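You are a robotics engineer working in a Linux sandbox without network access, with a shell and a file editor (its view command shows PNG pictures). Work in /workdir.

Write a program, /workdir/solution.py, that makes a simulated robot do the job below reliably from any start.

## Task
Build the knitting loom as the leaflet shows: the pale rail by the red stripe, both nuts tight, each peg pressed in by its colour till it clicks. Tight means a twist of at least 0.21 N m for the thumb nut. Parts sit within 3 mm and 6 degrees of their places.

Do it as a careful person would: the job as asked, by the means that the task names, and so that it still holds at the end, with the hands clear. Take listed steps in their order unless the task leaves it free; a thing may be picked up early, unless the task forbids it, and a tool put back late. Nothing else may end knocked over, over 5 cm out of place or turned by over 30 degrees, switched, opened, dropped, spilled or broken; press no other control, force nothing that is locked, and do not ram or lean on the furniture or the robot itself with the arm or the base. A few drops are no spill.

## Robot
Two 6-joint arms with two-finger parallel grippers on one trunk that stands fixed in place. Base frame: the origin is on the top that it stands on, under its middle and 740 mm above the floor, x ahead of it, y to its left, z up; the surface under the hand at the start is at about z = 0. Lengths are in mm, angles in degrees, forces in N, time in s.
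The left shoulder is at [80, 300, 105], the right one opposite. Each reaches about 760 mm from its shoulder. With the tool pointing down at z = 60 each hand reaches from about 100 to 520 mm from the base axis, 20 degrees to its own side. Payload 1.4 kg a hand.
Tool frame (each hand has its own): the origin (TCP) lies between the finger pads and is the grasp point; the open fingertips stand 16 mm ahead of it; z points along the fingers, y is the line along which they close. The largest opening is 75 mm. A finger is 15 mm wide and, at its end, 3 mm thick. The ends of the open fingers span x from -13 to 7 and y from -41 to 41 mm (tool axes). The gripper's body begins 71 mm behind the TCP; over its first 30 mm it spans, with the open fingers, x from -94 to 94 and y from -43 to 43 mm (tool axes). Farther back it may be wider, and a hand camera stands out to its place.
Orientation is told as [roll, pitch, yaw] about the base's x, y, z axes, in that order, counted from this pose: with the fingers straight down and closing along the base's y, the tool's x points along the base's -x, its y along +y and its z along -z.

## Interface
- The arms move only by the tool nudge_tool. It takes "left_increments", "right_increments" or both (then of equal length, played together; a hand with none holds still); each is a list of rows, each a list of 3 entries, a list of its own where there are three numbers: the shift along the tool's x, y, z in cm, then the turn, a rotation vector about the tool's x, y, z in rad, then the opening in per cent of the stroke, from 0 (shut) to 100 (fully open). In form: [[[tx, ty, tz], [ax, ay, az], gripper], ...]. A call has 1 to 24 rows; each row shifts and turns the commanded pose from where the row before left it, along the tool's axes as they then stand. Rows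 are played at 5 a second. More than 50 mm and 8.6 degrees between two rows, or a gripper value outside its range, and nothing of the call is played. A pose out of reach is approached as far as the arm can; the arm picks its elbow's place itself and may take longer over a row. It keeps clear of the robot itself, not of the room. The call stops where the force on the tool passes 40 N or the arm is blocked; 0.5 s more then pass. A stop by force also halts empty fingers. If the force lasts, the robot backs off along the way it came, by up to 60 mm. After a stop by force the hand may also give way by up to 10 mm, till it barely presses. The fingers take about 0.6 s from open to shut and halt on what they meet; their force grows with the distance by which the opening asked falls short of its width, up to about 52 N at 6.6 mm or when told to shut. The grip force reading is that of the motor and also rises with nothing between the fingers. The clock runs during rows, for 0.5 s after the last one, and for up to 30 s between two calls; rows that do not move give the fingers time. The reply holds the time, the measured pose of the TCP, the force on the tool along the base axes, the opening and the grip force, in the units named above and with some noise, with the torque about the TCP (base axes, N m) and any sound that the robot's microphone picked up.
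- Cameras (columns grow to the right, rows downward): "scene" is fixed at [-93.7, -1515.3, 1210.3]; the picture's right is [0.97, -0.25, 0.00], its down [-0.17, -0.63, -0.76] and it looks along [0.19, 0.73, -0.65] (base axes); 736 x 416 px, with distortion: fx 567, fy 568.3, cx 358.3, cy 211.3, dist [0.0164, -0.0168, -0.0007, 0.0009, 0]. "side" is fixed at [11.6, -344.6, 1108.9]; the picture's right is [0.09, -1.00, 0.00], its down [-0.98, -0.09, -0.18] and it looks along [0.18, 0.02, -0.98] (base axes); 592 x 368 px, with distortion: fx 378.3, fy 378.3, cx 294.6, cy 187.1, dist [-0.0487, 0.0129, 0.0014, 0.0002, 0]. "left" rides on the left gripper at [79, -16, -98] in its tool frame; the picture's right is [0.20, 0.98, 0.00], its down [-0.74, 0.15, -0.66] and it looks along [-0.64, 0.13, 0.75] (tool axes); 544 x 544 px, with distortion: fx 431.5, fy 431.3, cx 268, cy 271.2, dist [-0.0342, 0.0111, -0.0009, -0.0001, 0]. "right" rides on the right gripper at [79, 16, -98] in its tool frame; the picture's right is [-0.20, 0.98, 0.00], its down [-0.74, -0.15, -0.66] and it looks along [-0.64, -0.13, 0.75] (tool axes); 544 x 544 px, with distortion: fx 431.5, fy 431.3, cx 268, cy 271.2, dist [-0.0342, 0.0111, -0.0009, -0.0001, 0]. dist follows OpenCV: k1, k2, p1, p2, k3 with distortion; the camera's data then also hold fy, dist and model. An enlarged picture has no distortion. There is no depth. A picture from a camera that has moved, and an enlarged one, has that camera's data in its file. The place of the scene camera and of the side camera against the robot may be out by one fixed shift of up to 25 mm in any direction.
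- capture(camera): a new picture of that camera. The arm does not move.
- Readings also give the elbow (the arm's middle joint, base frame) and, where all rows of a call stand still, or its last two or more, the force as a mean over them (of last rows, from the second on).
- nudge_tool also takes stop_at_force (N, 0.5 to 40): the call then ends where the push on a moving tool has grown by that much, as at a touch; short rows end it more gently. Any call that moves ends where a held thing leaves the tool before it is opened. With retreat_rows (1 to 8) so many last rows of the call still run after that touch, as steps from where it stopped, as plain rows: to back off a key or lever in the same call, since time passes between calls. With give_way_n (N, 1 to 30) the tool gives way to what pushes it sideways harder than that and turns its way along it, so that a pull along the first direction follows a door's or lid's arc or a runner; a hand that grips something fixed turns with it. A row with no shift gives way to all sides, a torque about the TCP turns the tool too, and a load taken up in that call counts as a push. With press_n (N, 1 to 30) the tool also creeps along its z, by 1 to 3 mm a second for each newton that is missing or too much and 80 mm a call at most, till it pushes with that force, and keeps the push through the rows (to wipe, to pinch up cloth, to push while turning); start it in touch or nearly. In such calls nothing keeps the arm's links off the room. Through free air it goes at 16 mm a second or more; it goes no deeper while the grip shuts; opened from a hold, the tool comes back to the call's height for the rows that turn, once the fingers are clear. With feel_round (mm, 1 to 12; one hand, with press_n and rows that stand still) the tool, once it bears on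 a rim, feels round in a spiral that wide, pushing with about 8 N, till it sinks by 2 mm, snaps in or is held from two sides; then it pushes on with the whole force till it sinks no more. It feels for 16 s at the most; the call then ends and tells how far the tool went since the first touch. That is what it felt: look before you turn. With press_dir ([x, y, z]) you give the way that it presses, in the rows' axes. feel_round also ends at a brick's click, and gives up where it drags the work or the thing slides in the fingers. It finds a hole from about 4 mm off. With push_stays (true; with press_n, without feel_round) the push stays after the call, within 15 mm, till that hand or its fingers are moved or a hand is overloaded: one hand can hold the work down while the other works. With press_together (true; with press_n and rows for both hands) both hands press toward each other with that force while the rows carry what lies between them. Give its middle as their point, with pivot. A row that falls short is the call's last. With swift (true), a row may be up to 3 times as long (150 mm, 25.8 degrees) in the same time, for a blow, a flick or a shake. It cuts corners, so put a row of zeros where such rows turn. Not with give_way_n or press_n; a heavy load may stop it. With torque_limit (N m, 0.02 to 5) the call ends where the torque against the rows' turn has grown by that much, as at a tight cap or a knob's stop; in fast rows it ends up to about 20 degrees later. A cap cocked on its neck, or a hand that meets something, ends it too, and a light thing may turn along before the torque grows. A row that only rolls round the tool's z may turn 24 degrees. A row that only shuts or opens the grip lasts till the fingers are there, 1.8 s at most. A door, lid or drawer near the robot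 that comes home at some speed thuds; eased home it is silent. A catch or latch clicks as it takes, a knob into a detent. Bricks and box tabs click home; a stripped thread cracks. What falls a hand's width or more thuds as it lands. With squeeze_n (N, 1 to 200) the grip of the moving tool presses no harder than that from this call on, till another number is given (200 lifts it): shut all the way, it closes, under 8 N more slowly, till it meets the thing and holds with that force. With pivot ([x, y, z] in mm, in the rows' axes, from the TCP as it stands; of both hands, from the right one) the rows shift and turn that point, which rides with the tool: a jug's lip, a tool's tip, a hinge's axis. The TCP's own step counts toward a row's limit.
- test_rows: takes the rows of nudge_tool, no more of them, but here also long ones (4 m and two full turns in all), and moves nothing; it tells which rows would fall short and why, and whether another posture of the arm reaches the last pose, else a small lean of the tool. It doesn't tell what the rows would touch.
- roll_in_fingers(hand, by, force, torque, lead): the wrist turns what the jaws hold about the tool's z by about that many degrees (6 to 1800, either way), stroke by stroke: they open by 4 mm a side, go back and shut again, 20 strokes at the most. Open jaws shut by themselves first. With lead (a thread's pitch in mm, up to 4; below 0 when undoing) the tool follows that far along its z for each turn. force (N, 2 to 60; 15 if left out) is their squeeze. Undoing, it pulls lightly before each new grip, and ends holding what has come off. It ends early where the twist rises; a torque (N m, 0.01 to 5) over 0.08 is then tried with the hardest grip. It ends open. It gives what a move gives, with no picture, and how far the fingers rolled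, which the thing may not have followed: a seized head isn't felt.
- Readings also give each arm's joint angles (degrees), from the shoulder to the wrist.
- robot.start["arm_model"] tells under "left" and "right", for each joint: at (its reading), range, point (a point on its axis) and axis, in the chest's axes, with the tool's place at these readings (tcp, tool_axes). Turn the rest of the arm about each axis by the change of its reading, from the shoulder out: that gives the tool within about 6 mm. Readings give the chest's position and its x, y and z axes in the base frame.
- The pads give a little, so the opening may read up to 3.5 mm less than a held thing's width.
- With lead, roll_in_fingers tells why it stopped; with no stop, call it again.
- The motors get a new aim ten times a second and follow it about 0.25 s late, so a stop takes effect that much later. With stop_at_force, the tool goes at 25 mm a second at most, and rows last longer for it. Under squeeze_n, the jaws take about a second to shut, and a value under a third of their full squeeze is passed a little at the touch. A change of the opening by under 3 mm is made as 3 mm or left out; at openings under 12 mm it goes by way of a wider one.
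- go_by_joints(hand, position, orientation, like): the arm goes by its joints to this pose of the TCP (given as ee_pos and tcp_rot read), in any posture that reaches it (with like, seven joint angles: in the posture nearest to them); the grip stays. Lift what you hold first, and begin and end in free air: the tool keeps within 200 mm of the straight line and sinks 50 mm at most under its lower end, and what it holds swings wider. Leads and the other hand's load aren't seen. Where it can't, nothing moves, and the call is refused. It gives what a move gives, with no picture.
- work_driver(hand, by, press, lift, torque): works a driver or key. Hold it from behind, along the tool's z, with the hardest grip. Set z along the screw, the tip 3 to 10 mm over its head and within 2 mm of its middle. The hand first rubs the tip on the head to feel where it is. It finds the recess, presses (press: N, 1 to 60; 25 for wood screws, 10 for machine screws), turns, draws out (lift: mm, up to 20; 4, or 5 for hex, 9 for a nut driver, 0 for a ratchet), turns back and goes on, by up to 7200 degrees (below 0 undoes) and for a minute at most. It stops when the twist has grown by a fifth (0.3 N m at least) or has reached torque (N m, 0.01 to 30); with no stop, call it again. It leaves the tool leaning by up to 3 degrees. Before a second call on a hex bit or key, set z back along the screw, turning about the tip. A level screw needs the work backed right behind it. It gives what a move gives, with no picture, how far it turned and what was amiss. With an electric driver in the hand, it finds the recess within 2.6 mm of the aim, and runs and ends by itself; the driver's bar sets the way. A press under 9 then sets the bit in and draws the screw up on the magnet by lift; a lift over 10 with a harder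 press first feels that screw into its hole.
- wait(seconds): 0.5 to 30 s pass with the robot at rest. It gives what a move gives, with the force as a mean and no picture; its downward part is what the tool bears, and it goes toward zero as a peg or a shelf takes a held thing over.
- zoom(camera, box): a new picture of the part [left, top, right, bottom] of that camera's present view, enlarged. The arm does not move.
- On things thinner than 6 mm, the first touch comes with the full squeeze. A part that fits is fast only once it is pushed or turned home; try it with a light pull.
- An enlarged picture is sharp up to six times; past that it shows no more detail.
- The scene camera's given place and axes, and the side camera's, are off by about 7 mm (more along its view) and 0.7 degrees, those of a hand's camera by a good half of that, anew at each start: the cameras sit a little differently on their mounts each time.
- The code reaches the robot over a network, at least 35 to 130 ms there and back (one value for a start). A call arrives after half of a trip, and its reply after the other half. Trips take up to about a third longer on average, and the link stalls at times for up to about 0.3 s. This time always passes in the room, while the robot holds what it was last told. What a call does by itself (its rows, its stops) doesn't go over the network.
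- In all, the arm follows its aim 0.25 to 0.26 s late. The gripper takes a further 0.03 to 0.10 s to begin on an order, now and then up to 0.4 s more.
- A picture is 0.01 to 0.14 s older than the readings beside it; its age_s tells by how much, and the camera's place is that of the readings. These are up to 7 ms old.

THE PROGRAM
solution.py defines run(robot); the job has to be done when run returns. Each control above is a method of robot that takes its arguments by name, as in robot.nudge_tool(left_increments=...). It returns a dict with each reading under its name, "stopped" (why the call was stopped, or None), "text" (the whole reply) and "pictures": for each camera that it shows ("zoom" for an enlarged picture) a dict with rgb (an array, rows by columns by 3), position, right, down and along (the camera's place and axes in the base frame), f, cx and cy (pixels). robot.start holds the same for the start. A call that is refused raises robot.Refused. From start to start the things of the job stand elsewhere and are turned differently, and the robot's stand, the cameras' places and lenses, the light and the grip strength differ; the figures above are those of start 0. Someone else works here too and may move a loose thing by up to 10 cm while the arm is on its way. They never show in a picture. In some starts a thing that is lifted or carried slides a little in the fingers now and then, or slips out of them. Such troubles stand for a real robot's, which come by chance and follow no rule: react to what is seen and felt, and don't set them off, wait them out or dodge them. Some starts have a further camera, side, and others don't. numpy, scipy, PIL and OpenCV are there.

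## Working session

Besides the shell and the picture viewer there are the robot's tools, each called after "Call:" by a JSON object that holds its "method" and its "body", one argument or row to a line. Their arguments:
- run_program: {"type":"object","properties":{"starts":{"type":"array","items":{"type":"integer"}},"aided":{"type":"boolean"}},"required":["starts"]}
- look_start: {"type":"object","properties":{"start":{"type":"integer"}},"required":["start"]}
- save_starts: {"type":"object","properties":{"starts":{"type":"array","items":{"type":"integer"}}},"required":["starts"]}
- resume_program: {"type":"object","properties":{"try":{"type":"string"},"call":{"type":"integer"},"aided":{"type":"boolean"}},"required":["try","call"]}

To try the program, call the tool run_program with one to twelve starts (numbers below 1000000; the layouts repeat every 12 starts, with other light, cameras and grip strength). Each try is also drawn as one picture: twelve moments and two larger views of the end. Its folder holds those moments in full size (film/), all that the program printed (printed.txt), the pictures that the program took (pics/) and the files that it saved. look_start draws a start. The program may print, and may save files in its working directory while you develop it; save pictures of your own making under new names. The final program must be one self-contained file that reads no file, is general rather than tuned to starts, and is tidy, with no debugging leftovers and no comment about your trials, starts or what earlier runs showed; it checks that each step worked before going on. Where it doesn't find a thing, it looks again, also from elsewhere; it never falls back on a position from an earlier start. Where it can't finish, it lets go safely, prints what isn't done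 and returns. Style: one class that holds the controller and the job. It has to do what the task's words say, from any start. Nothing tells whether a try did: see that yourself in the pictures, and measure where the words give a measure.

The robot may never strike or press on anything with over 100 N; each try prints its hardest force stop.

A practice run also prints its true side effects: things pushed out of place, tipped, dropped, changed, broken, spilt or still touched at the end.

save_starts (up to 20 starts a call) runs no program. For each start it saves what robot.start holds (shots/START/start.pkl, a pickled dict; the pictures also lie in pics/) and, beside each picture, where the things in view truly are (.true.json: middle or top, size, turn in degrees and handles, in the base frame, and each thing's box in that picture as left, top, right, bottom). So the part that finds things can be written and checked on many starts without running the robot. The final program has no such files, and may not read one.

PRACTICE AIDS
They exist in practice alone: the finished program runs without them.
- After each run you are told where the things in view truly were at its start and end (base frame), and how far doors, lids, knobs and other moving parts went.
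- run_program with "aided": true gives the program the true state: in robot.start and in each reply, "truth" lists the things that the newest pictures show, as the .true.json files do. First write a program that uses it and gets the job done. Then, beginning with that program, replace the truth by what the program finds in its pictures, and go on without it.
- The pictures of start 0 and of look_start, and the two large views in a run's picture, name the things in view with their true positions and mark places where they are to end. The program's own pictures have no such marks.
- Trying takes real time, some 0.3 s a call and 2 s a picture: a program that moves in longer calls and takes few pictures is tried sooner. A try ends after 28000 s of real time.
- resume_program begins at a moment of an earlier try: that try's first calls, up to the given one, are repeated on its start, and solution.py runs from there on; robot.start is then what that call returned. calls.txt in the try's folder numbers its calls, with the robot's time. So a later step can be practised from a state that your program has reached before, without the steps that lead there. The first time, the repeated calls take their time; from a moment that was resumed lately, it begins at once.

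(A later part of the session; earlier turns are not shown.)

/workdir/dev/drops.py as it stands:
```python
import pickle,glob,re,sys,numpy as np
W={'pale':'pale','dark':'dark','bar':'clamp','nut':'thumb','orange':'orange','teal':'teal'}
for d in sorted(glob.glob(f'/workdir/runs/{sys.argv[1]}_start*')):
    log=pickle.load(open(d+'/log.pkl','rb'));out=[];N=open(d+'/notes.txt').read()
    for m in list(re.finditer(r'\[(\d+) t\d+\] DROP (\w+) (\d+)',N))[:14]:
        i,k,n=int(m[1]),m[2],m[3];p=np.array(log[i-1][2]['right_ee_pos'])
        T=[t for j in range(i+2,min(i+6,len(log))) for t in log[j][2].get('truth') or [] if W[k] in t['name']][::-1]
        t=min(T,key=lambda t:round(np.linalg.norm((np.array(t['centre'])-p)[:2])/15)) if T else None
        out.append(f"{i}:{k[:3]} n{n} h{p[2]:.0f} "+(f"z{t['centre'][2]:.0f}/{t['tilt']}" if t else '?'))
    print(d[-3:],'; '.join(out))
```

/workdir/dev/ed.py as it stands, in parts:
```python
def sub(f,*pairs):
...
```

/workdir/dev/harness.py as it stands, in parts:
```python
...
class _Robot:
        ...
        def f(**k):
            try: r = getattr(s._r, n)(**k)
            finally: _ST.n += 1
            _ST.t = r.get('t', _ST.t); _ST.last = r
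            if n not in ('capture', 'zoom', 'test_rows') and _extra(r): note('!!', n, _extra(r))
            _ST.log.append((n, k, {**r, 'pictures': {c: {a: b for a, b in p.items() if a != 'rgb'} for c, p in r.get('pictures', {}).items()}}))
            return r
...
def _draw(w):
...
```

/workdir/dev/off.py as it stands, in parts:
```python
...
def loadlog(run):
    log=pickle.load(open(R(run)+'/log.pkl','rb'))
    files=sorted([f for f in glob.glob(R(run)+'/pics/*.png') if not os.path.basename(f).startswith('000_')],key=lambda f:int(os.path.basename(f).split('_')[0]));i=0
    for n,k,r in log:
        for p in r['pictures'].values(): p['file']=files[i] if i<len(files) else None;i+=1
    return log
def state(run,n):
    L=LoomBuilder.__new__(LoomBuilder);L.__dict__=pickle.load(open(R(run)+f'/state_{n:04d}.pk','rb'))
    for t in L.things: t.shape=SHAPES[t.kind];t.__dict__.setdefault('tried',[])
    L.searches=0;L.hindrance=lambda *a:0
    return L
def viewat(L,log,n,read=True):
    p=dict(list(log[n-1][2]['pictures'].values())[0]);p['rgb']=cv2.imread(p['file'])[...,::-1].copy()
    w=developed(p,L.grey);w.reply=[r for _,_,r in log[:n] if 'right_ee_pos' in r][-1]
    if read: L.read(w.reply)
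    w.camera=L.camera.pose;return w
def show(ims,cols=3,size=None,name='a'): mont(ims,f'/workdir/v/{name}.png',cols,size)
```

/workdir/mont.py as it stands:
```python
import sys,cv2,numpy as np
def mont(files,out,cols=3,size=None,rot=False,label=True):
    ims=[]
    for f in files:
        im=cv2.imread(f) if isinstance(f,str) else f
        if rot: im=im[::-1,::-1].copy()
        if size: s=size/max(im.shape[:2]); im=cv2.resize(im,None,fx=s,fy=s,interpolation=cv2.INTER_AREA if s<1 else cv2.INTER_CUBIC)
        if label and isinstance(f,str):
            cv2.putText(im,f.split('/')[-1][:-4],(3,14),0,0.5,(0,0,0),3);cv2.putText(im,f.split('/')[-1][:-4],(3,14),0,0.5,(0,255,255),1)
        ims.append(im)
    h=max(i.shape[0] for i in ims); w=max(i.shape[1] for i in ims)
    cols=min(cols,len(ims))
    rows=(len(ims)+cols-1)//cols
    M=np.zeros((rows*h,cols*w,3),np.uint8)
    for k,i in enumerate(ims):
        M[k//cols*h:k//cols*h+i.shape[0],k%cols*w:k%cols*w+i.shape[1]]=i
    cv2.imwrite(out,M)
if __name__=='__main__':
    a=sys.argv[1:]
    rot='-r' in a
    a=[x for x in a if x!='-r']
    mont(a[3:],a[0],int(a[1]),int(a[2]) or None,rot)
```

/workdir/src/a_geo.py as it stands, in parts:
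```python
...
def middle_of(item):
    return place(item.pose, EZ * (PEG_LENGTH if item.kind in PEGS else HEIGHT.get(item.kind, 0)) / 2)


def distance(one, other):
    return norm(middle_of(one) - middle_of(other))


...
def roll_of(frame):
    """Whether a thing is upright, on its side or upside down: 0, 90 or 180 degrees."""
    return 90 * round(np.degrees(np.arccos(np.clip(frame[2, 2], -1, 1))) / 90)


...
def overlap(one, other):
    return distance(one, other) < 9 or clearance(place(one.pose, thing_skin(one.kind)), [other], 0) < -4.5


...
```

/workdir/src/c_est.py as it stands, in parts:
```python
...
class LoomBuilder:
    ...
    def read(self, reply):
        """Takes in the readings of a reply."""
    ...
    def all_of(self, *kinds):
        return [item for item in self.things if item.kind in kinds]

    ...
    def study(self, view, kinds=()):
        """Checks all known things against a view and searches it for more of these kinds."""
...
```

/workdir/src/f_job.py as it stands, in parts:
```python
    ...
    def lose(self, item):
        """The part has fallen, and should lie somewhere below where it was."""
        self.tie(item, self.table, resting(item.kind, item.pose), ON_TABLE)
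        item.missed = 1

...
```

```bash
cd /workdir && cat dev/harness.py dev/full.py dev/drop.py dev/t25.py dev/off.py res.sh tb.sh nt.sh; ls; ls dev
```

```text
import pickle as _pk, os as _os, time as _tm, traceback as _tb
np.set_printoptions(precision=2, suppress=True, linewidth=200)
_LOG = open('notes.txt', 'w'); _ST = Record(n=0, t=0.0, v=0, log=[], last=None)
def note(*a):
    print(f'[{_ST.n} t{_ST.t:.0f}]', *[round(float(x), 2) if isinstance(x, (float, np.floating)) else x for x in a], file=_LOG, flush=True)
def _extra(r):
    return [l for l in r['text'].split('\n') if not l.startswith(('left_', 'right_', 'chest', 't:', 'right joints allow', 'stops so far'))]
class _Robot:
    def __init__(s, r): s._r = r; s.start = r.start; s.Refused = r.Refused
    def __getattr__(s, n):
        def f(**k):
            try: r = getattr(s._r, n)(**k)
            finally: _ST.n += 1
            _ST.t = r.get('t', _ST.t); _ST.last = r
            if n not in ('capture', 'zoom', 'test_rows') and _extra(r): note('!!', n, _extra(r))
            _ST.log.append((n, k, {**r, 'pictures': {c: {a: b for a, b in p.items() if a != 'rgb'} for c, p in r.get('pictures', {}).items()}}))
            return r
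        return f
def _draw(w):
    im = np.clip(w.rgb[..., ::-1] * 255, 0, 255).astype(np.uint8).copy(); T = []
    for k, f, C, nt in getattr(w, 'fits', []):
        if f.count:
            U = project(Record(camera=C, f=w.f, centre=w.centre), f.points)
            for u, g in zip(U, f.good): cv2.circle(im, (int(u[0] * 8), int(u[1] * 8)), 6, ((255, 200, 0) if nt else (0, 255, 0)) if g else (255, 0, 255), -1, cv2.LINE_AA, 3)
            T.append((f'{k[:2]}{f.count}/{f.share:.2f}', np.array(im.shape[1::-1]) - U.mean(0)))
    im = im[::-1, ::-1].copy()
    for t, u in T:
        for c, th in (((0, 0, 0), 3), ((0, 255, 255), 1)): cv2.putText(im, t, (int(u[0]) - 30, int(u[1]) + 22), 0, .42, c, th)
    return im
def _record(self, view):
    _os.makedirs('ov', exist_ok=True); _ST.v += 1
    cv2.imwrite(f'ov_{_ST.n:04d}_{_ST.v:03d}.jpg', _draw(view)); view.fits = []
def _trace(self, view, item, sighting, nt=''):
    view.__dict__.setdefault('fits', []).append((item.kind, sighting, view.camera.copy(), nt))
def _snap(self):
    _pk.dump({k: v for k, v in self.__dict__.items() if k not in ('robot', 'shot', 'reply', 'trouble')}, open(f'state_{_ST.n:04d}.pk', 'wb'))
LoomBuilder.record, LoomBuilder.trace, LoomBuilder.snap = _record, _trace, _snap
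def _off(self, goal):
    G = goal.parent.pose @ goal.local; A = unit(self.hand.pose[:2, :2].T); d = (self.held.pose - G)[:3, 3]
    return np.r_[A @ d[:2], d[2], 57.3 * A @ (self.held.pose - G)[:2, 2]]
LoomBuilder.off = _off
def truth(*words):
    return [(t['name'][:8], t['centre'], t['yaw'], t['tilt']) for t in (_ST.last.get('truth') or []) if any(w in t['name'] for w in words)]
def run(robot):
    t0 = _tm.process_time()
    try: main(_Robot(robot))
    except Exception: note(_tb.format_exc()); print(_tb.format_exc()[-700:])
    finally: note('cpu', _tm.process_time() - t0); _pk.dump(_ST.log, open('log.pkl', 'wb'))
def resumed(robot, run, n):
    L = LoomBuilder.__new__(LoomBuilder); L.__dict__ = _pk.load(open(f'/workdir/runs/{run}/state_{n:04d}.pk', 'rb')); L.robot = robot; _ST.n = n
    for t in L.things: t.shape = SHAPES[t.kind]; t.__dict__.setdefault('tried', [])
    if not hasattr(L, 'lens'):
        p = _pk.load(open(f"/workdir/shots/{run.split('start')[1]}/start.pkl", 'rb'))['pictures']['right']; L.lens = Record(f=p['f'], centre=(p['cx'], p['cy']), size=(544, 544))
    L.__dict__.setdefault('mishaps', 0); L.__dict__.setdefault('searches', 0); L.trouble = None
    L.read(robot.wait(seconds=0.5)); return L
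DEG = np.array([1, 1, 1, 57.3, 57.3, 57.3])
def main(robot):
    LoomBuilder(robot).build()
def main(robot):
    L = LoomBuilder(robot); dice = np.random.default_rng(int(abs(robot.start['right_ee_pos'][2]) * 10) + int(robot.start['left_ee_pos'][2] * 1000))
    play0, pick0, armed = LoomBuilder.play, LoomBuilder.pick, [False]
    def pick(self, choice):
        pick0(self, choice); armed[0] = dice.random() < (0.3 if choice.item.kind in RAILS else 0.45)
    def play(self, path, **k):
        if not (armed[0] and self.held): return play0(self, path, **k)
        armed[0] = False; n = min(int(dice.integers(1, 7)), len(path) - 2); part = path[:n + 2]; rows = self.rows_for(part)
        for r in rows[n:]: r[2] = min(100, (self.width + 6) / .75)
        self.read(robot.nudge_tool(right_increments=rows)); self.aim, self.sent = part[-1], self.command_for(part[-1])
        play0(self, [self.aim] * 3); note('DROP', self.held.kind, n, self.hand.pose[:3, 3])
        raise RuntimeError('test drop ' + self.held.kind)
    LoomBuilder.play, LoomBuilder.pick = play, pick
    p0 = LoomBuilder.persist; LoomBuilder.persist = lambda s, a, b, tries=30: p0(s, a, lambda: b() or s.searches > 3, tries) and s.searches <= 3
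    L.build()
# replay the looks after a drop
exec(open('/workdir/dev/off.py').read())
ims=[];note=lambda *a:a[0]=='TWIN' and print('   ',*[round(float(x),2) if isinstance(x,float) else x for x in a])
for a in sys.argv[1:]:
    run,n0,k=a.split(':');n0=int(n0);log=loadlog(run);L=state(run,n0);lost=L.held;L.held=None;L.read(log[n0][2]);L.lose(lost);c=0;out=[];shown=False
    for n in range(n0+1,n0+200):
        if log[n-1][0] in('capture','zoom'):
            w=viewat(L,log,n);t0=time.time();L.study(w);c+=1
            out.append(f'{time.time()-t0:.0f}s {lost.seen}'+(f' {middle_of(lost).round()} {roll_of(lost.pose)}/{heading_of(lost.pose[:3,0]):.0f} '+'/'.join(f'{f.share:.2f}' for kk,f,_,_ in w.fits if kk==lost.kind and f.count) if lost.seen else ''))
            if lost.seen and not shown: ims.append(_draw(w));shown=True
            if c>=int(k): break
    print(run[-3:],' | '.join(out))
show(ims,4,450)
import os
os.environ['OMP_NUM_THREADS']='1';os.environ['OPENBLAS_NUM_THREADS']='1'
import sys,time,pickle,glob,json
sys.path.insert(0,'/workdir')
from mont import mont
exec(''.join(open(f).read()+'\n' for f in sorted(glob.glob('/workdir/src/*.py'))))
os.makedirs('/tmp/off',exist_ok=True);os.chdir('/tmp/off')
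exec(open('/workdir/dev/harness.py').read())
cv2.setNumThreads(1)
def R(run): return glob.glob(f'/workdir/runs/{run}')[0]
def loadlog(run):
    log=pickle.load(open(R(run)+'/log.pkl','rb'))
    files=sorted([f for f in glob.glob(R(run)+'/pics/*.png') if not os.path.basename(f).startswith('000_')],key=lambda f:int(os.path.basename(f).split('_')[0]));i=0
    for n,k,r in log:
        for p in r['pictures'].values(): p['file']=files[i] if i<len(files) else None;i+=1
    return log
def state(run,n):
    L=LoomBuilder.__new__(LoomBuilder);L.__dict__=pickle.load(open(R(run)+f'/state_{n:04d}.pk','rb'))
    for t in L.things: t.shape=SHAPES[t.kind];t.__dict__.setdefault('tried',[])
    L.searches=0;L.hindrance=lambda *a:0
    return L
def viewat(L,log,n,read=True):
    p=dict(list(log[n-1][2]['pictures'].values())[0]);p['rgb']=cv2.imread(p['file'])[...,::-1].copy()
    w=developed(p,L.grey);w.reply=[r for _,_,r in log[:n] if 'right_ee_pos' in r][-1]
    if read: L.read(w.reply)
    w.camera=L.camera.pose;return w
def show(ims,cols=3,size=None,name='a'): mont(ims,f'/workdir/v/{name}.png',cols,size)
#!/bin/bash
# res.sh RUN CALL [number of steps]
cat > /workdir/dev/res.py <<P
def main(robot):
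    L = resumed(robot, '$1', $2); LoomBuilder.survey = lambda s: None
    steps = list(leaflet())[:${3:-16}]; globals()['leaflet'] = lambda: iter(steps)
    L.build()
P
/workdir/mk.sh res
#!/bin/bash
for d in runs/$1_start*; do echo "# ${d#runs/}"; grep -E "TROUBLE|left \w+ False|Traceback" $d/notes.txt | sed -E 's/stopped in row [0-9]+ \(right hand\): //; s/; the commanded.*//; s/\(the readings.*//; s/ t[0-9]+\]//; s/TROUBLE //; s/ \[.*//' | awk '{n=substr($1,2); $1=""; if($0==p){c++} else {if(p!="")printf "%s%s x%d; ",f,p,c; p=$0;c=1;f=n}} END{if(p!="")printf "%s%s x%d\n",f,p,c}'; done
#!/bin/bash
awk -v a=$2 -v b=$3 '{n=substr($1,2)+0} n>=a&&n<=b' runs/$1/notes.txt | grep -v -E "\] ==" | sed -E 's/ +/ /g; s/ t[0-9]+\]//; s/namespace//; s/np.float64//; s/array//' | cut -c1-${4:-140}
dev
mk.sh
mont.py
nt.sh
ov.sh
pics
res.sh
runs
shots
solution.py
src
start0
tb.sh
truth.py
v
006_start14.fit
006_start14.pk
006_start2.fit
006_start2.pk
ana.py
ba1.py
ba2.py
ba3.py
ba4.py
base.py
col.py
dims.py
drop.py
drops.py
e1.py
e2.py
e3.py
e4.py
e5.py
e6.py
ed.py
full.py
harness.py
off.py
res.py
sh.py
slips.py
st.py
t1.py
t10.py
t11.py
t12.py
t13.py
t14.py
t15.py
t16.py
t17.py
t18.py
t19.py
t2.py
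t20.py
t21.py
t22.py
t23.py
t24.py
t25.py
t3.py
t4.py
t5.py
t6.py
t7.py
t8.py
t9.py
top.py
tr.py
world0.pk
world1.pk
world10.pk
world11.pk
world26.pk
world3.pk
world4.pk
world5.pk
world6.pk
world7.pk
world8.pk
world9.pk
x0.py
x1.py
x10.py
x2.py
x3.py
x4.py
x5.py
x6.py
x7.py
x8.py
x9.py
```

```bash
cd /workdir && python3 dev/drops.py 029; cat dev/t19.py dev/t21.py; grep -n "DROP nut" runs/029_start*/notes.txt
```

```text
156 
157 70:pal n2 h123 z11/0; 168:bar n4 h122 z11/7; 283:bar n2 h41 z7/0; 310:bar n6 h123 z7/0; 529:nut n2 h47 z15/90
158 159:bar n3 h106 z7/0; 272:nut n6 h115 z8/0; 309:nut n4 h98 z8/0; 1027:nut n2 h118 ?
159 226:bar n3 h106 z7/0; 407:nut n5 h112 z8/0; 597:ora n5 h179 z7/87; 668:tea n1 h179 z34/0; 742:tea n1 h178 z24/90; 821:ora n5 h145 z7/87; 940:tea n1 h52 z7/87; 1025:ora n1 h80 z7/87; 1050:ora n2 h81 z7/87; 1075:ora n3 h82 z7/87; 1101:ora n5 h99 z25/87; 1236:tea n1 h54 z7/87; 1351:ora n3 h66 z7/87; 1445:tea n5 h120 z7/87
160 138:dar n3 h106 z13/90
161 70:pal n5 h118 z13/90
162 91:pal n3 h122 z11/0; 287:nut n4 h109 ?; 322:nut n5 h116 z8/0; 687:tea n2 h119 z7/87; 773:ora n1 h120 z7/87; 1258:tea n4 h120 z7/87; 1370:ora n5 h57 z7/87
163 75:pal n2 h122 z11/0; 148:dar n4 h105 z13/90
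164 128:pal n6 h117 z11/180
165 74:pal n2 h127 z13/90
166 231:bar n2 h48 z7/0; 530:nut n1 h61 z77/0; 609:nut n3 h140 z77/0
167 80:pal n6 h121 z11/180
exec(open('/workdir/dev/off.py').read())
KN={'knitting':'stand','pale':'pale','dark':'dark','clamp':'bar','orange':'orange','teal':'teal','thumb':'nut'}
def resurvey(run):
    log=loadlog(run);S=state(run,0);L=S;L.robot=None;it=iter(range(2,49,2))
    def travel(h): L.n=next(it);L.read(log[L.n-2][2])
    L.travel=travel;L.picture=lambda: viewat(L,log,L.n,False);L.survey();del L.travel,L.picture;L.aim=L.joints
    T={}
    for n,k,r in log[:48]:
        for t in r.get('truth') or []:
            k=KN.get(t['name'].split()[0])
            if k and not any(a==k and norm(np.subtract(b,t['centre']))<5 for a,b in T): T[k,tuple(t['centre'])]=t
    return L,T
if sys.argv[0].endswith('t19.py'):
  for run in sys.argv[1:]:
    tw=[];note=lambda *a:a[0]=='TWIN' and tw.append((a[1],round(float(a[3]),2),round(float(a[5]),2)))
    L,T=resurvey(run);D=[np.array(c) for k,c in T if k=='stand'][0]-L.all_of('stand')[0].pose[:3,3];out=[]
    for k,c in T:
        d=min([(middle_of(t)+D-c)[:2] for t in L.all_of(k)]+[np.array([99,99])],key=norm)
        if norm(d)>10: out.append((k,c[:2],d.round().tolist()))
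    print(run[-3:],len(L.things),out,tw,flush=True);pickle.dump({k:v for k,v in L.__dict__.items() if k!='hindrance'},open(f'/tmp/off/S{run[-3:]}.pk','wb'))
# dry run of the job code against a fake robot (no vision)
exec(open('/workdir/dev/off.py').read())
import builtins
class Fake:
    class Refused(Exception): pass
    def __init__(s,L): s.L=L;s.cmd=L.sent.copy();s.n=0;s.w=75;s.turn=0;s.snapped=set()
    def test_rows(s,**k): return {'text':'ok'}
    def nudge_tool(s,right_increments,**k):
        L=s.L;s.n+=1;text=''
        assert 1<=len(right_increments)<=24
        for t,a,g in right_increments:
            f=3 if k.get('swift') else 1
            assert norm(t)<=5*f and norm(a)<=0.15*f+1e-3,(t,a)
            assert 0<=g<=100
            s.cmd=s.cmd@pose(turn(a),10*np.array(t))
        tip=place(L.hand.pose,EZ*GRIP_DEPTH);near=L.held or min([t for t in L.things if t.kind not in('stand','holder')],key=lambda t:norm(middle_of(t)-tip)-20*(t.kind in PEGS))
        if g>0: s.w=g*.75
        elif not L.held: s.w=(near.tried[-1].width if near.tried else 29.5)-.8
        tq=0.08
        if near.kind=='nut' and near.seat and g==0 and near.local[2,3]<70.1: tq=0.5
        if L.held and L.held.kind in PEGS and 40<L.held.pose[2,3]<45 and L.held.pose[2,2]>.99 and id(L.held) not in s.snapped and any('press_home'==f.name for f in _tb.extract_stack()): text='snap';s.snapped.add(id(L.held))
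        q=joints_at(L.arm,s.cmd,L.aim)
        return {'right_ee_pos':s.cmd[:3,3],'right_tcp_rot':Rotation.from_matrix(s.cmd[:3,:3]@DOWN).as_euler('xyz',degrees=True),'right_joint angles':np.insert(q,2,0),'right_width':s.w,'right_force':[0,0,0],'right_torque':[0,0,tq],'text':text,'stopped':None}
def look(self,kinds=(),close=None):
    for t in self.things: t.seen=True
LoomBuilder.look=look;LoomBuilder.survey=lambda s:None;LoomBuilder.snap=lambda s:None
def note(*a):
    if a[0] in('TROUBLE','put down') or (a[0]=='pick' and a[3]>6): print('  ',*a[:4])
for s in sys.argv[1:]:
    L=state(s,48);del L.hindrance;L.robot=Fake(L);L.trouble=None;L.mishaps=0;t0=time.time();L.build();print(s,L.robot.n,round(time.time()-t0))
runs/029_start157/notes.txt:131:[529 t649] DROP nut 2 [204.55 107.14  51.09]
runs/029_start158/notes.txt:66:[272 t306] DROP nut 6 [234.5  -61.52 113.26]
runs/029_start158/notes.txt:74:[309 t341] DROP nut 4 [275.39 -63.21  97.87]
runs/029_start158/notes.txt:218:[1027 t1221] DROP nut 2 [332.26 -77.79 114.82]
runs/029_start159/notes.txt:94:[407 t511] DROP nut 5 [ 352.24 -139.91  110.26]
runs/029_start162/notes.txt:71:[287 t326] DROP nut 4 [214.29 -44.53 109.74]
runs/029_start162/notes.txt:81:[322 t364] DROP nut 5 [249.88 -44.5  117.22]
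runs/029_start166/notes.txt:107:[530 t668] DROP nut 1 [189.64 118.65  50.48]
runs/029_start166/notes.txt:122:[609 t743] DROP nut 3 [231.19  16.98 133.19]
```

View /workdir/v/a.png

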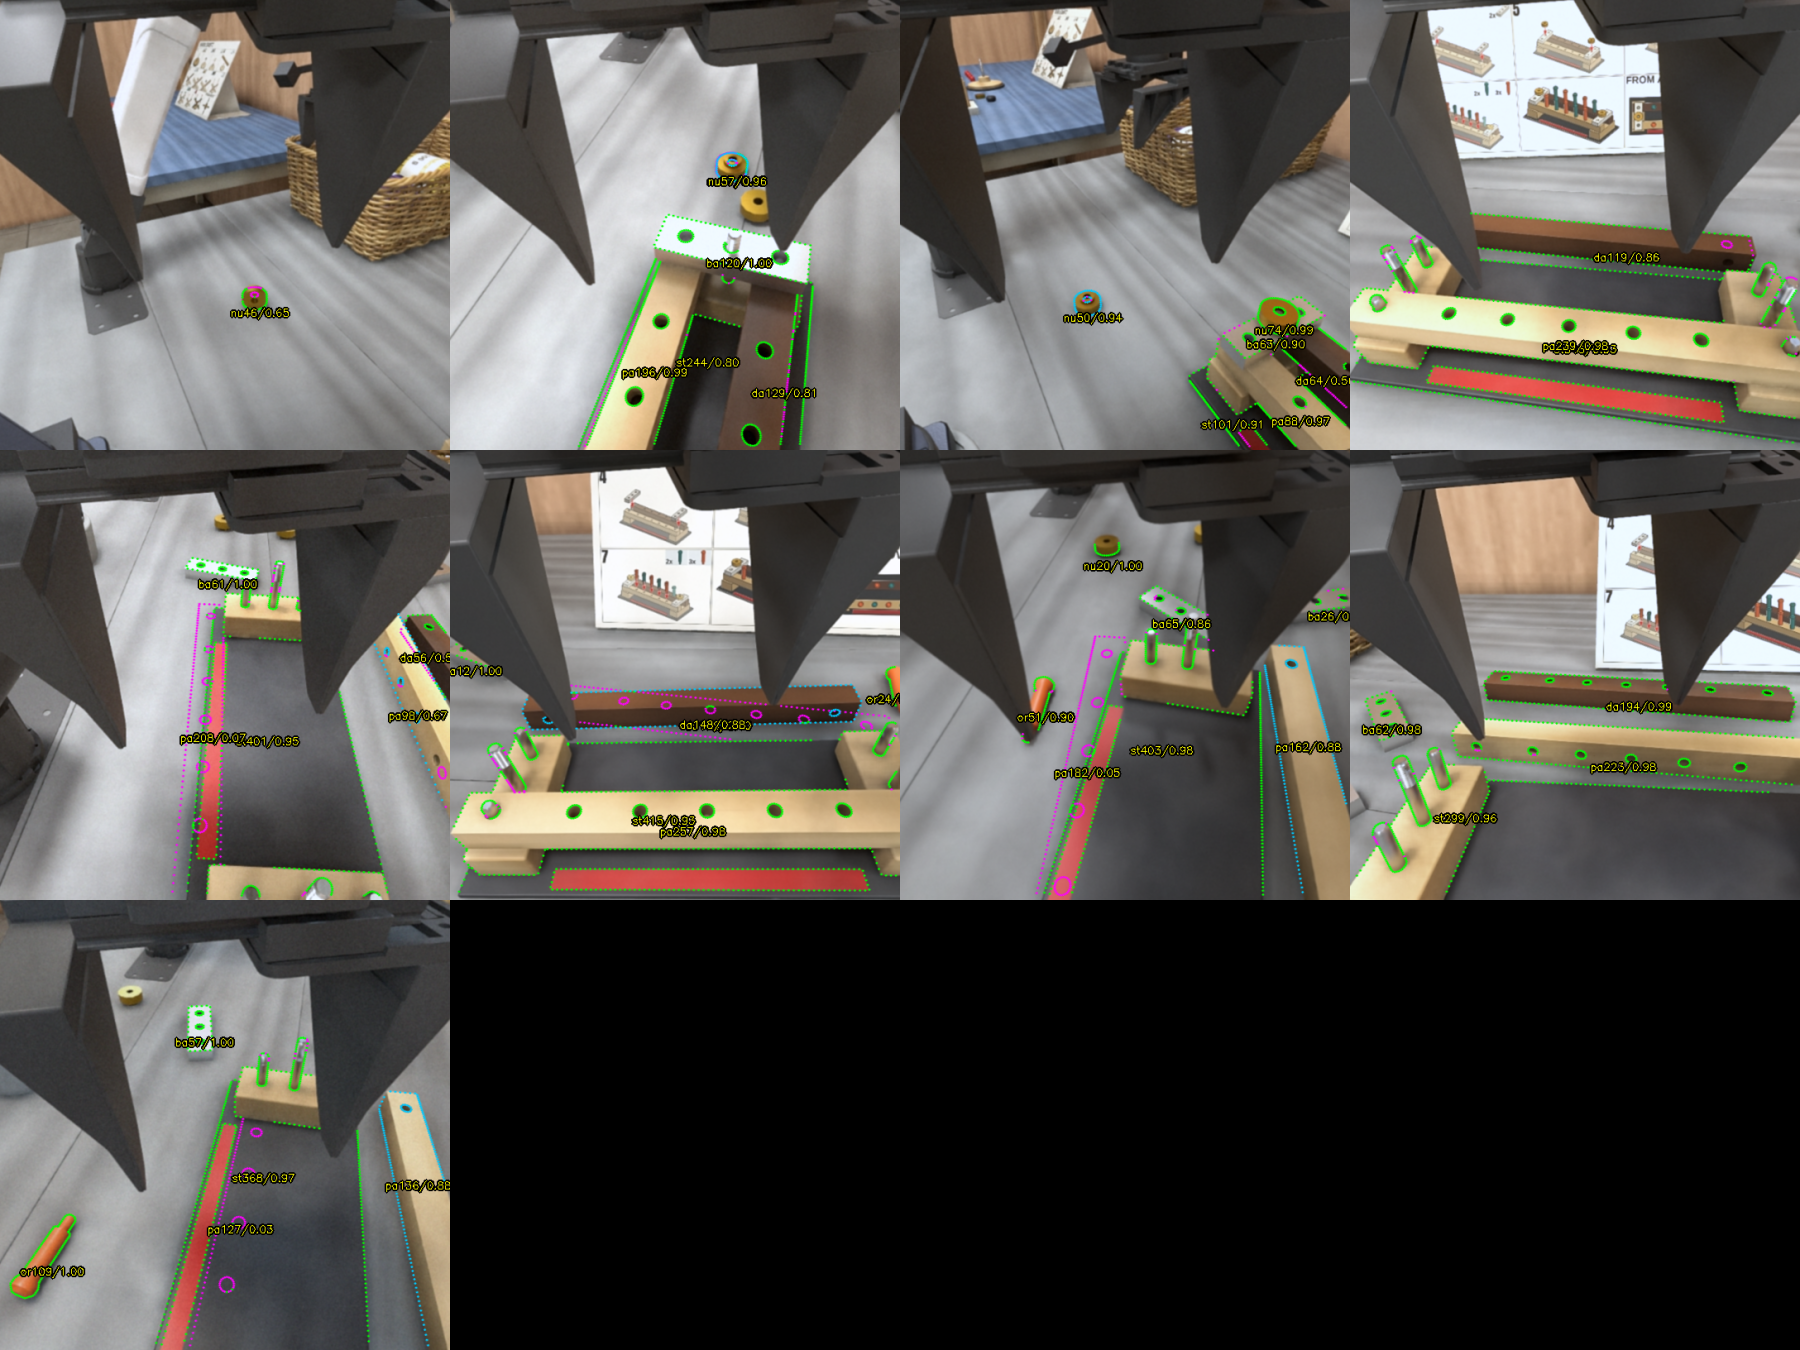

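```bash
cd /workdir && cat > dev/t26.py <<'P'
# replay looks after a drop, show all views
exec(open('/workdir/dev/off.py').read())
ims=[];note=lambda *a:a[0]=='TWIN' and print('   ',*[round(float(x),2) if isinstance(x,float) else x for x in a])
for a in sys.argv[1:]:
    run,n0,k=a.split(':');n0=int(n0);log=loadlog(run);L=state(run,n0);lost=L.held;L.held=None;L.read(log[n0][2]);L.lose(lost);c=0;out=[]
    for n in range(n0+1,n0+200):
        if log[n-1][0] in('capture','zoom'):
            w=viewat(L,log,n);t0=time.time();L.study(w);c+=1
            print(n,log[n-1][0],f'{time.time()-t0:.0f}s',[(t is lost,t.seen,middle_of(t).round().tolist(),roll_of(t.pose)) for t in L.all_of(lost.kind)],'/'.join(f'{f.count}:{f.share:.2f}' for kk,f,_,_ in w.fits if kk==lost.kind and f.count))
            ims.append(_draw(w))
            if c>=int(k): break
show(ims,4,450)
P
python3 dev/t26.py 029_start158:309:4 029_start166:530:4 029_start157:529:4
```

```text
314 capture 1s [(False, None, [241.0, 14.0, 7.0], 0), (True, True, [244.0, 10.0, 7.0], 0)] 57:0.49/57:0.96
    TWIN nut 47 0.87 66 0.95 22 180
328 capture 0s [(False, True, [243.0, 14.0, 7.0], 180), (True, True, [244.0, 11.0, 7.0], 0)] 66:0.95/87:0.98
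329 zoom 0s [(False, None, [243.0, 14.0, 7.0], 180), (True, True, [244.0, 12.0, 7.0], 0)] 223:0.80
333 capture 0s [(False, None, [243.0, 14.0, 7.0], 180), (True, True, [244.0, 12.0, 7.0], 0)] 105:0.93
535 capture 1s [(True, True, [216.0, 199.0, 7.0], 0), (False, True, [273.0, -25.0, 78.0], 0)] 44:0.11/75:0.97/42:0.95
547 capture 0s [(True, True, [216.0, 199.0, 8.0], 0), (False, None, [273.0, -25.0, 78.0], 0)] 112:0.98
548 zoom 0s [(True, True, [216.0, 199.0, 7.0], 0), (False, None, [273.0, -25.0, 78.0], 0)] 274:0.96
555 capture 0s [(True, True, [216.0, 199.0, 7.0], 0), (False, None, [273.0, -25.0, 78.0], 0)] 132:0.98
534 capture 0s [(False, None, [282.0, -92.0, 78.0], 0), (True, True, [229.0, 163.0, 8.0], 0)] 46:0.65
543 capture 1s [(False, None, [282.0, -92.0, 78.0], 0), (True, True, [230.0, 161.0, 15.0], 90)] 112:0.35/112:0.88
544 zoom 0s [(False, None, [282.0, -92.0, 78.0], 0), (True, True, [230.0, 161.0, 15.0], 90)] 273:0.94
547 capture 0s [(False, None, [282.0, -92.0, 78.0], 0), (True, True, [230.0, 161.0, 15.0], 90)] 46:1.00
```

View /workdir/v/a.png

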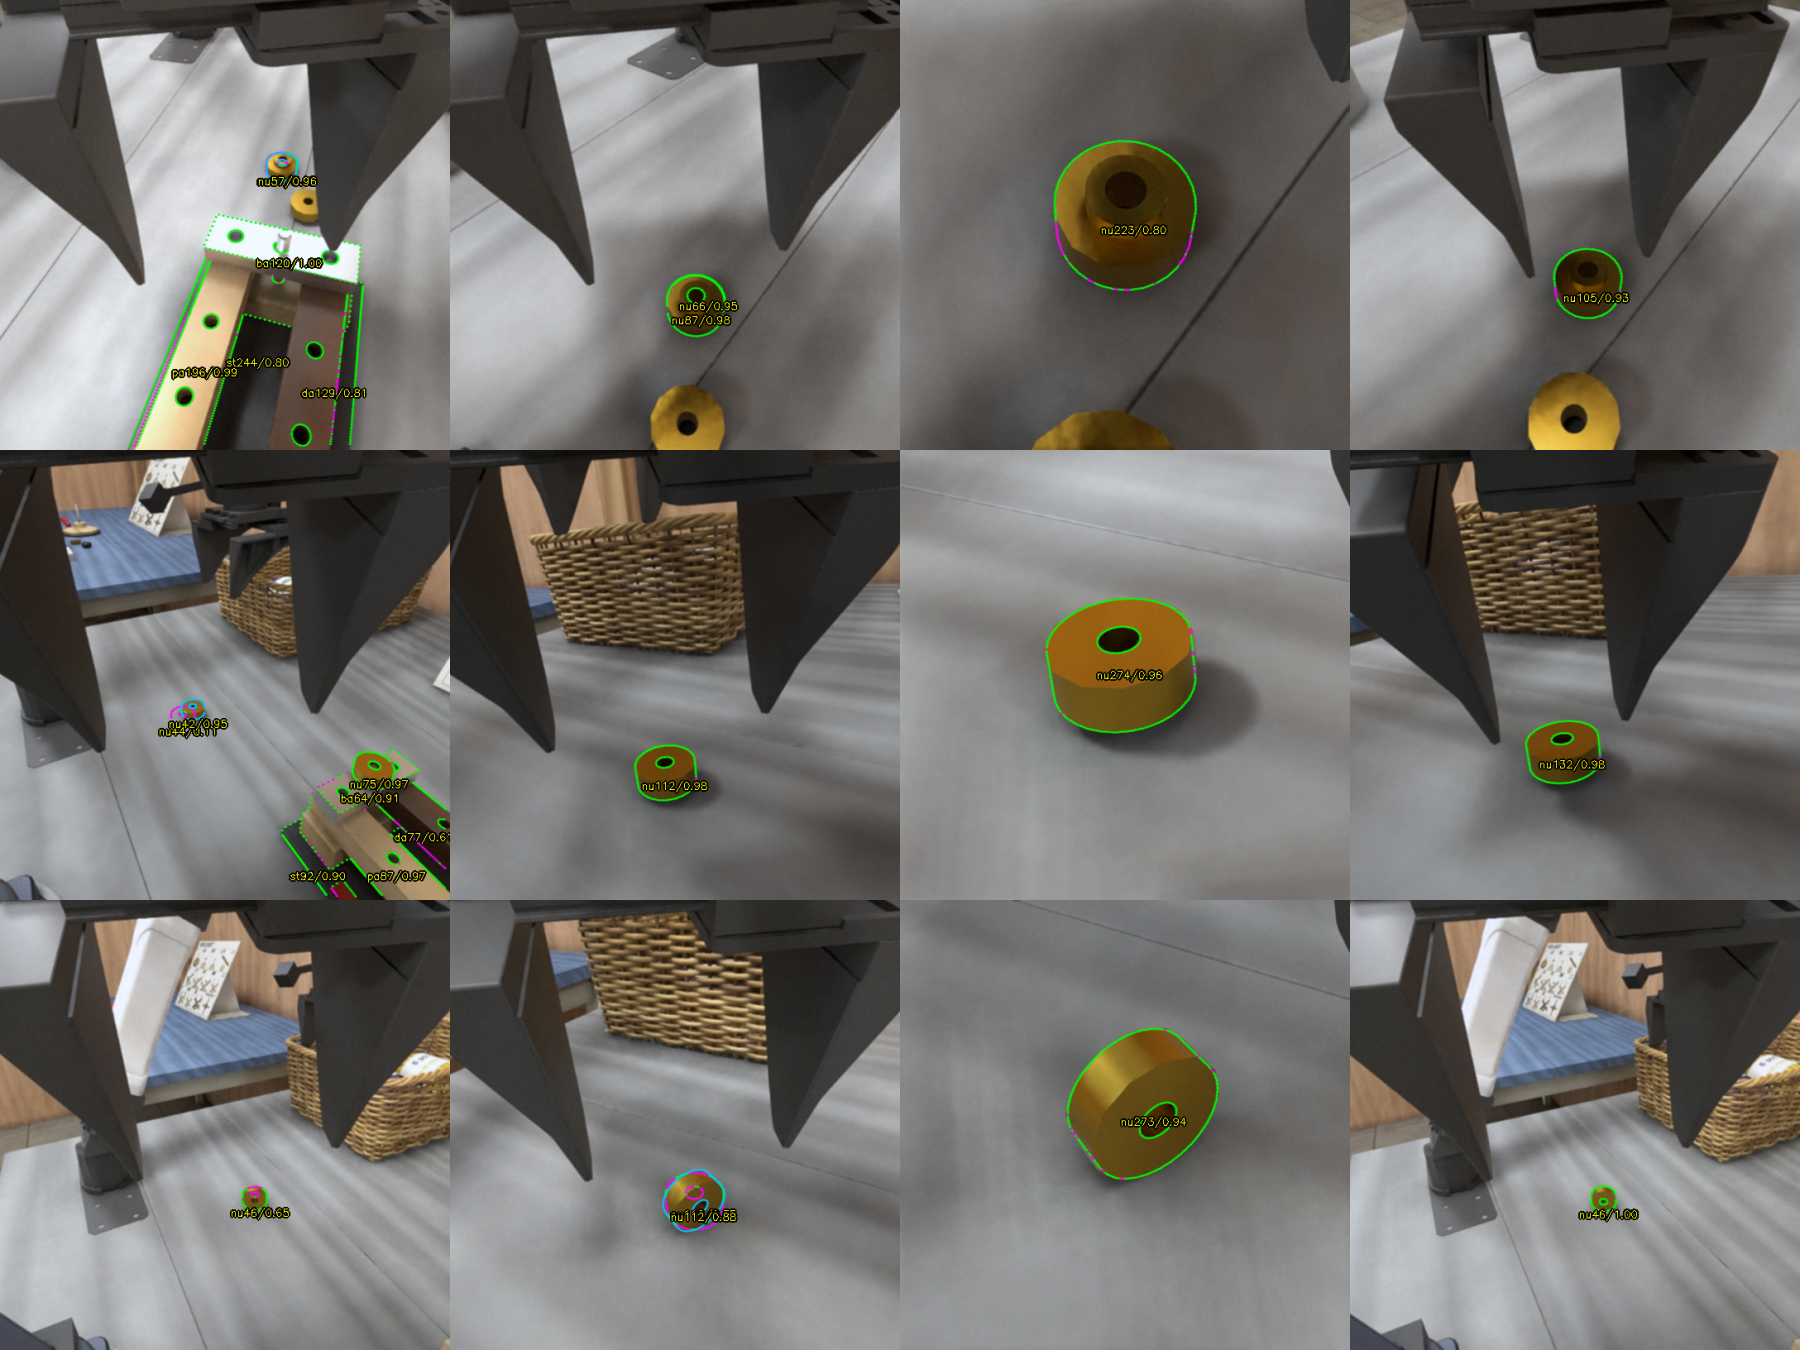

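```bash
cd /workdir && cat dev/ed.py && python3 - <<'P'
import sys; sys.path.insert(0,'/workdir/dev'); from ed import sub
sub('c_est', '''            strays = [item for item in strays
                      if overlap(found, item) or distance(item, found) < 20 + 130 * max(full, item.missed)]
''','''            strays = ([item for item in strays if overlap(found, item)]
                      or [item for item in strays if distance(item, found) < 20 + 130 * max(full, item.missed)])
''')
P
python3 dev/t26.py 029_start158:309:4 029_start166:609:4 029_start162:287:4
```

```text
def sub(f,*pairs):
    p=f'/workdir/src/{f}.py' if '/' not in f else f;s=open(p).read()
    for a,b in zip(pairs[::2],pairs[1::2]):
        if isinstance(a,tuple):
            i=s.index(a[0]);j=s.index(a[1],i+1) if a[1] else len(s);s=s[:i]+b+s[j:]
        else:
            assert s.count(a)==1,(f,a,s.count(a));s=s.replace(a,b)
    open(p,'w').write(s)
314 capture 2s [(False, True, [244.0, 10.0, 7.0], 0), (True, None, [276.0, -63.0, 8.0], 0)] 57:0.49/57:0.96
328 capture 1s [(False, True, [244.0, 11.0, 7.0], 0), (True, True, [274.0, -35.0, 8.0], 0)] 117:0.79/114:1.00
    TWIN nut 283 0.69 280 0.87 60 180
329 zoom 0s [(False, True, [243.0, 14.0, 7.0], 180), (True, True, [274.0, -35.0, 8.0], 0)] 280:0.87/77:0.86
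333 capture 0s [(False, True, [243.0, 14.0, 7.0], 180), (True, True, [274.0, -35.0, 8.0], 0)] 129:0.95/139:0.93
614 capture 1s [(True, True, [170.0, 133.0, 7.0], 0), (False, True, [273.0, -25.0, 78.0], 0)] 74:0.99/50:0.94
626 capture 0s [(True, True, [171.0, 138.0, 7.0], 0), (False, None, [273.0, -25.0, 78.0], 0)] 125:0.77
    TWIN nut 312 0.65 306 0.81 68 180
627 zoom 0s [(True, True, [174.0, 138.0, 7.0], 180), (False, None, [273.0, -25.0, 78.0], 0)] 306:0.81
631 capture 0s [(True, True, [173.0, 138.0, 7.0], 180), (False, None, [273.0, -25.0, 78.0], 0)] 141:0.91
292 capture 1s [(False, True, [290.0, 67.0, 8.0], 0), (True, True, [195.0, 44.0, 7.0], 0)] 45:1.00/63:0.00/52:0.94
306 capture 0s [(False, True, [290.0, 67.0, 8.0], 0), (True, True, [195.0, 48.0, 7.0], 0)] 87:0.98/126:0.75
    TWIN nut 306 0.75 304 0.83 65 180
307 zoom 0s [(False, None, [290.0, 67.0, 8.0], 0), (True, True, [197.0, 49.0, 7.0], 180)] 304:0.83
314 capture 0s [(False, True, [290.0, 67.0, 8.0], 0), (True, True, [197.0, 49.0, 7.0], 180)] 36:1.00/137:0.93
```

View /workdir/v/a.png

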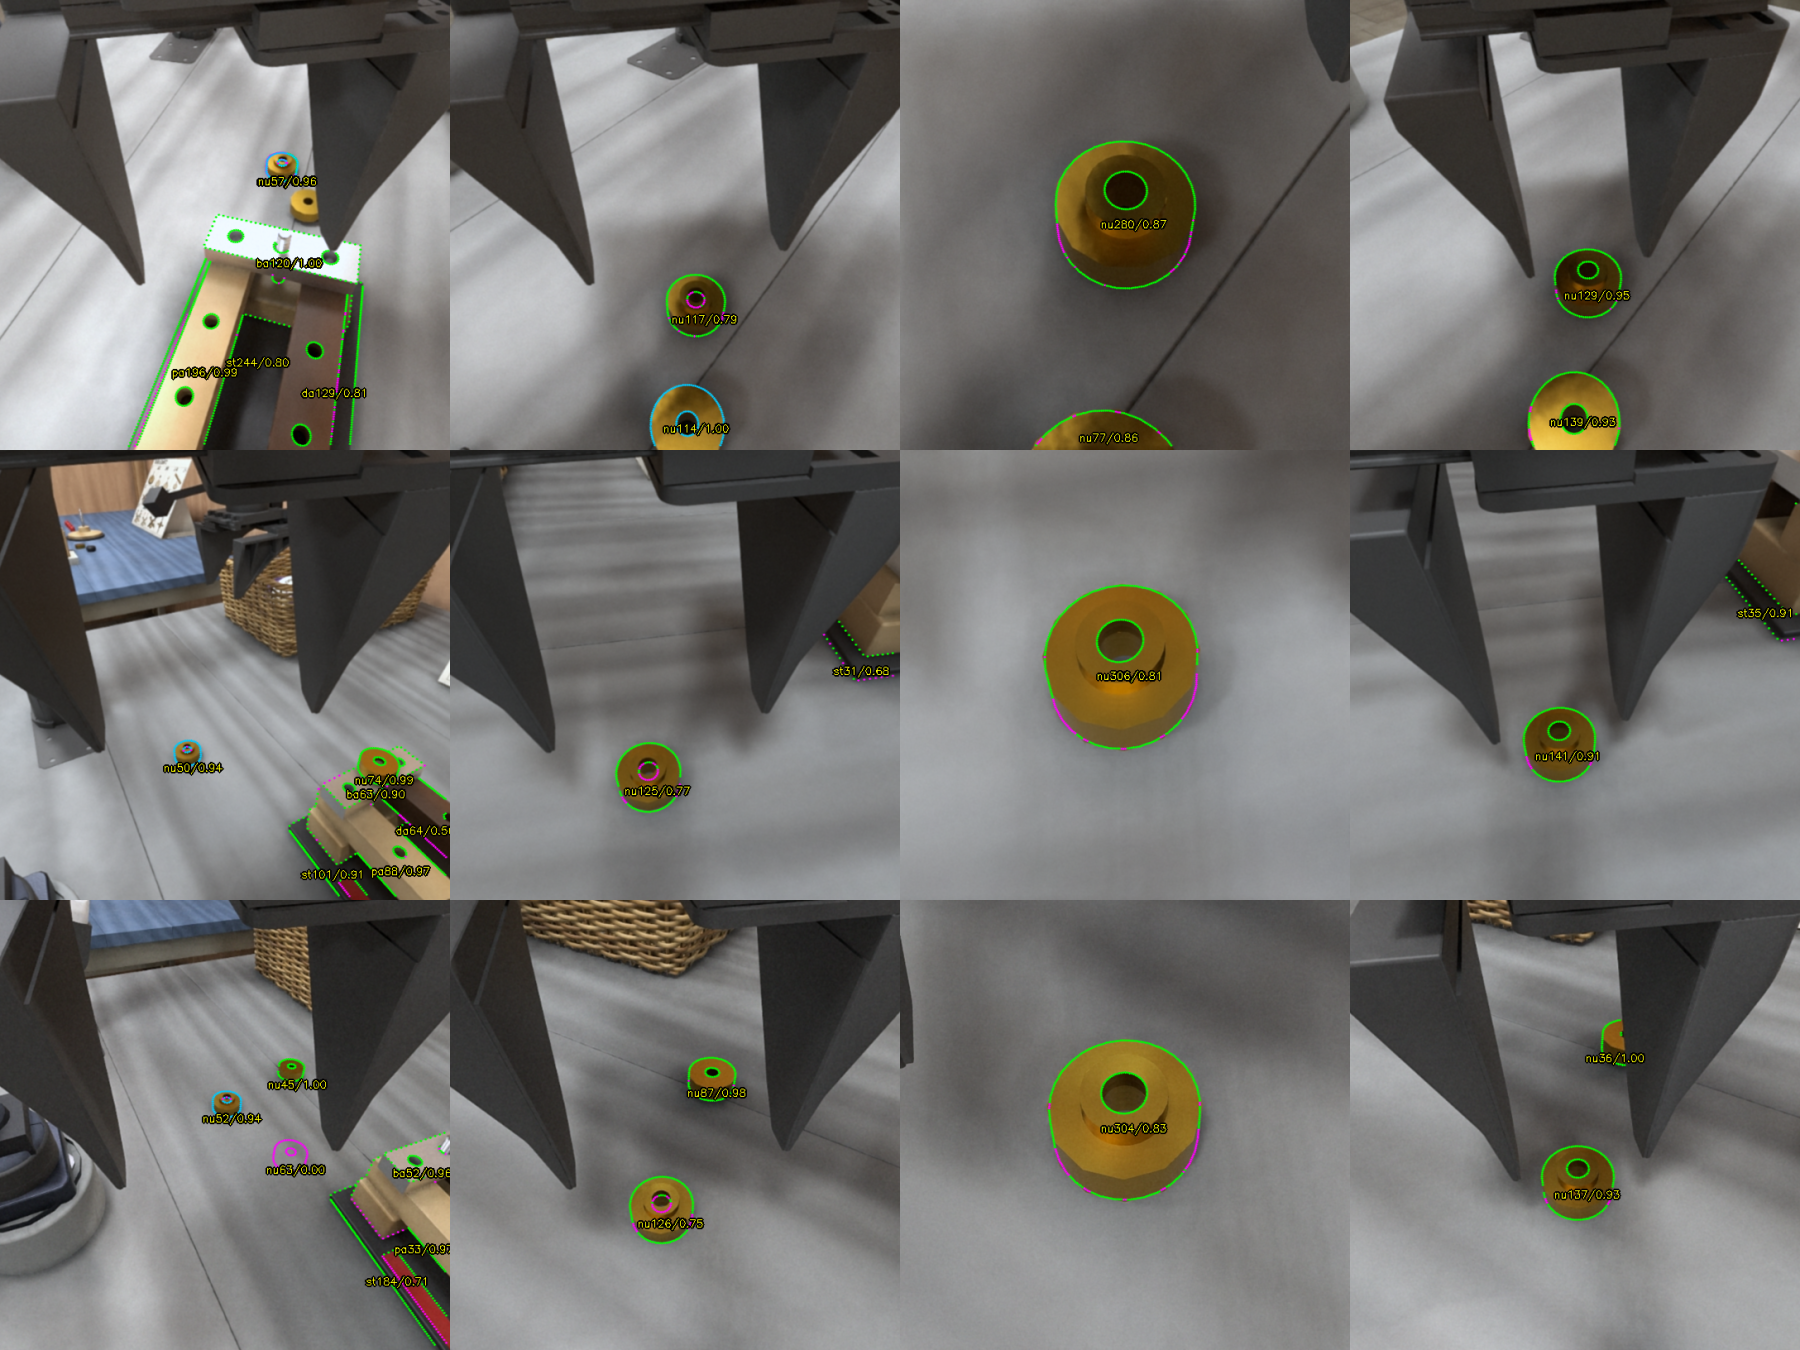

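```bash
cd /workdir && (python3 dev/t19.py 027_start14{4,5,6,7,8,9} > /tmp/a.txt 2>&1 & python3 dev/t19.py 027_start15{0,1,2,3,4,5} > /tmp/b.txt 2>&1; wait; cat /tmp/a.txt /tmp/b.txt); python3 dev/t21.py 027_start148 027_start145
```

```text
144 18 [] []
145 18 [] []
146 18 [] []
147 18 [] []
148 18 [] []
149 18 [] []
150 18 [] []
151 18 [] []
152 18 [] []
153 18 [] []
154 18 [] []
155 18 [] []
   put down [189.79  97.2   21.56]
   put down [ 419.84 -451.35   17.04]
   pick teal [ 354.38 -691.64    6.84] 6.826659957770387
   put down [ 232.   -677.78   17.53]
   pick orange [ 142.52 -387.17    6.86] 6.1408285453947515
   put down [ 177.42 -474.07   17.09]
The loom is built.
027_start148 735 85
   pick bar [ 98.53 -39.63   6.98] 6.406067573845495
   put down [104.33 -55.87  17.81]
   put down [339.42  10.4   21.57]
   put down [188.34  93.67  20.84]
   put down [ 386.99 -513.62   17.04]
   put down [ 371.61 -531.7    17.23]
   pick orange [ 338.92 -478.      6.91] 6.048829311856437
   put down [ 365.24 -490.84   17.07]
The loom is built.
027_start145 717 39
```

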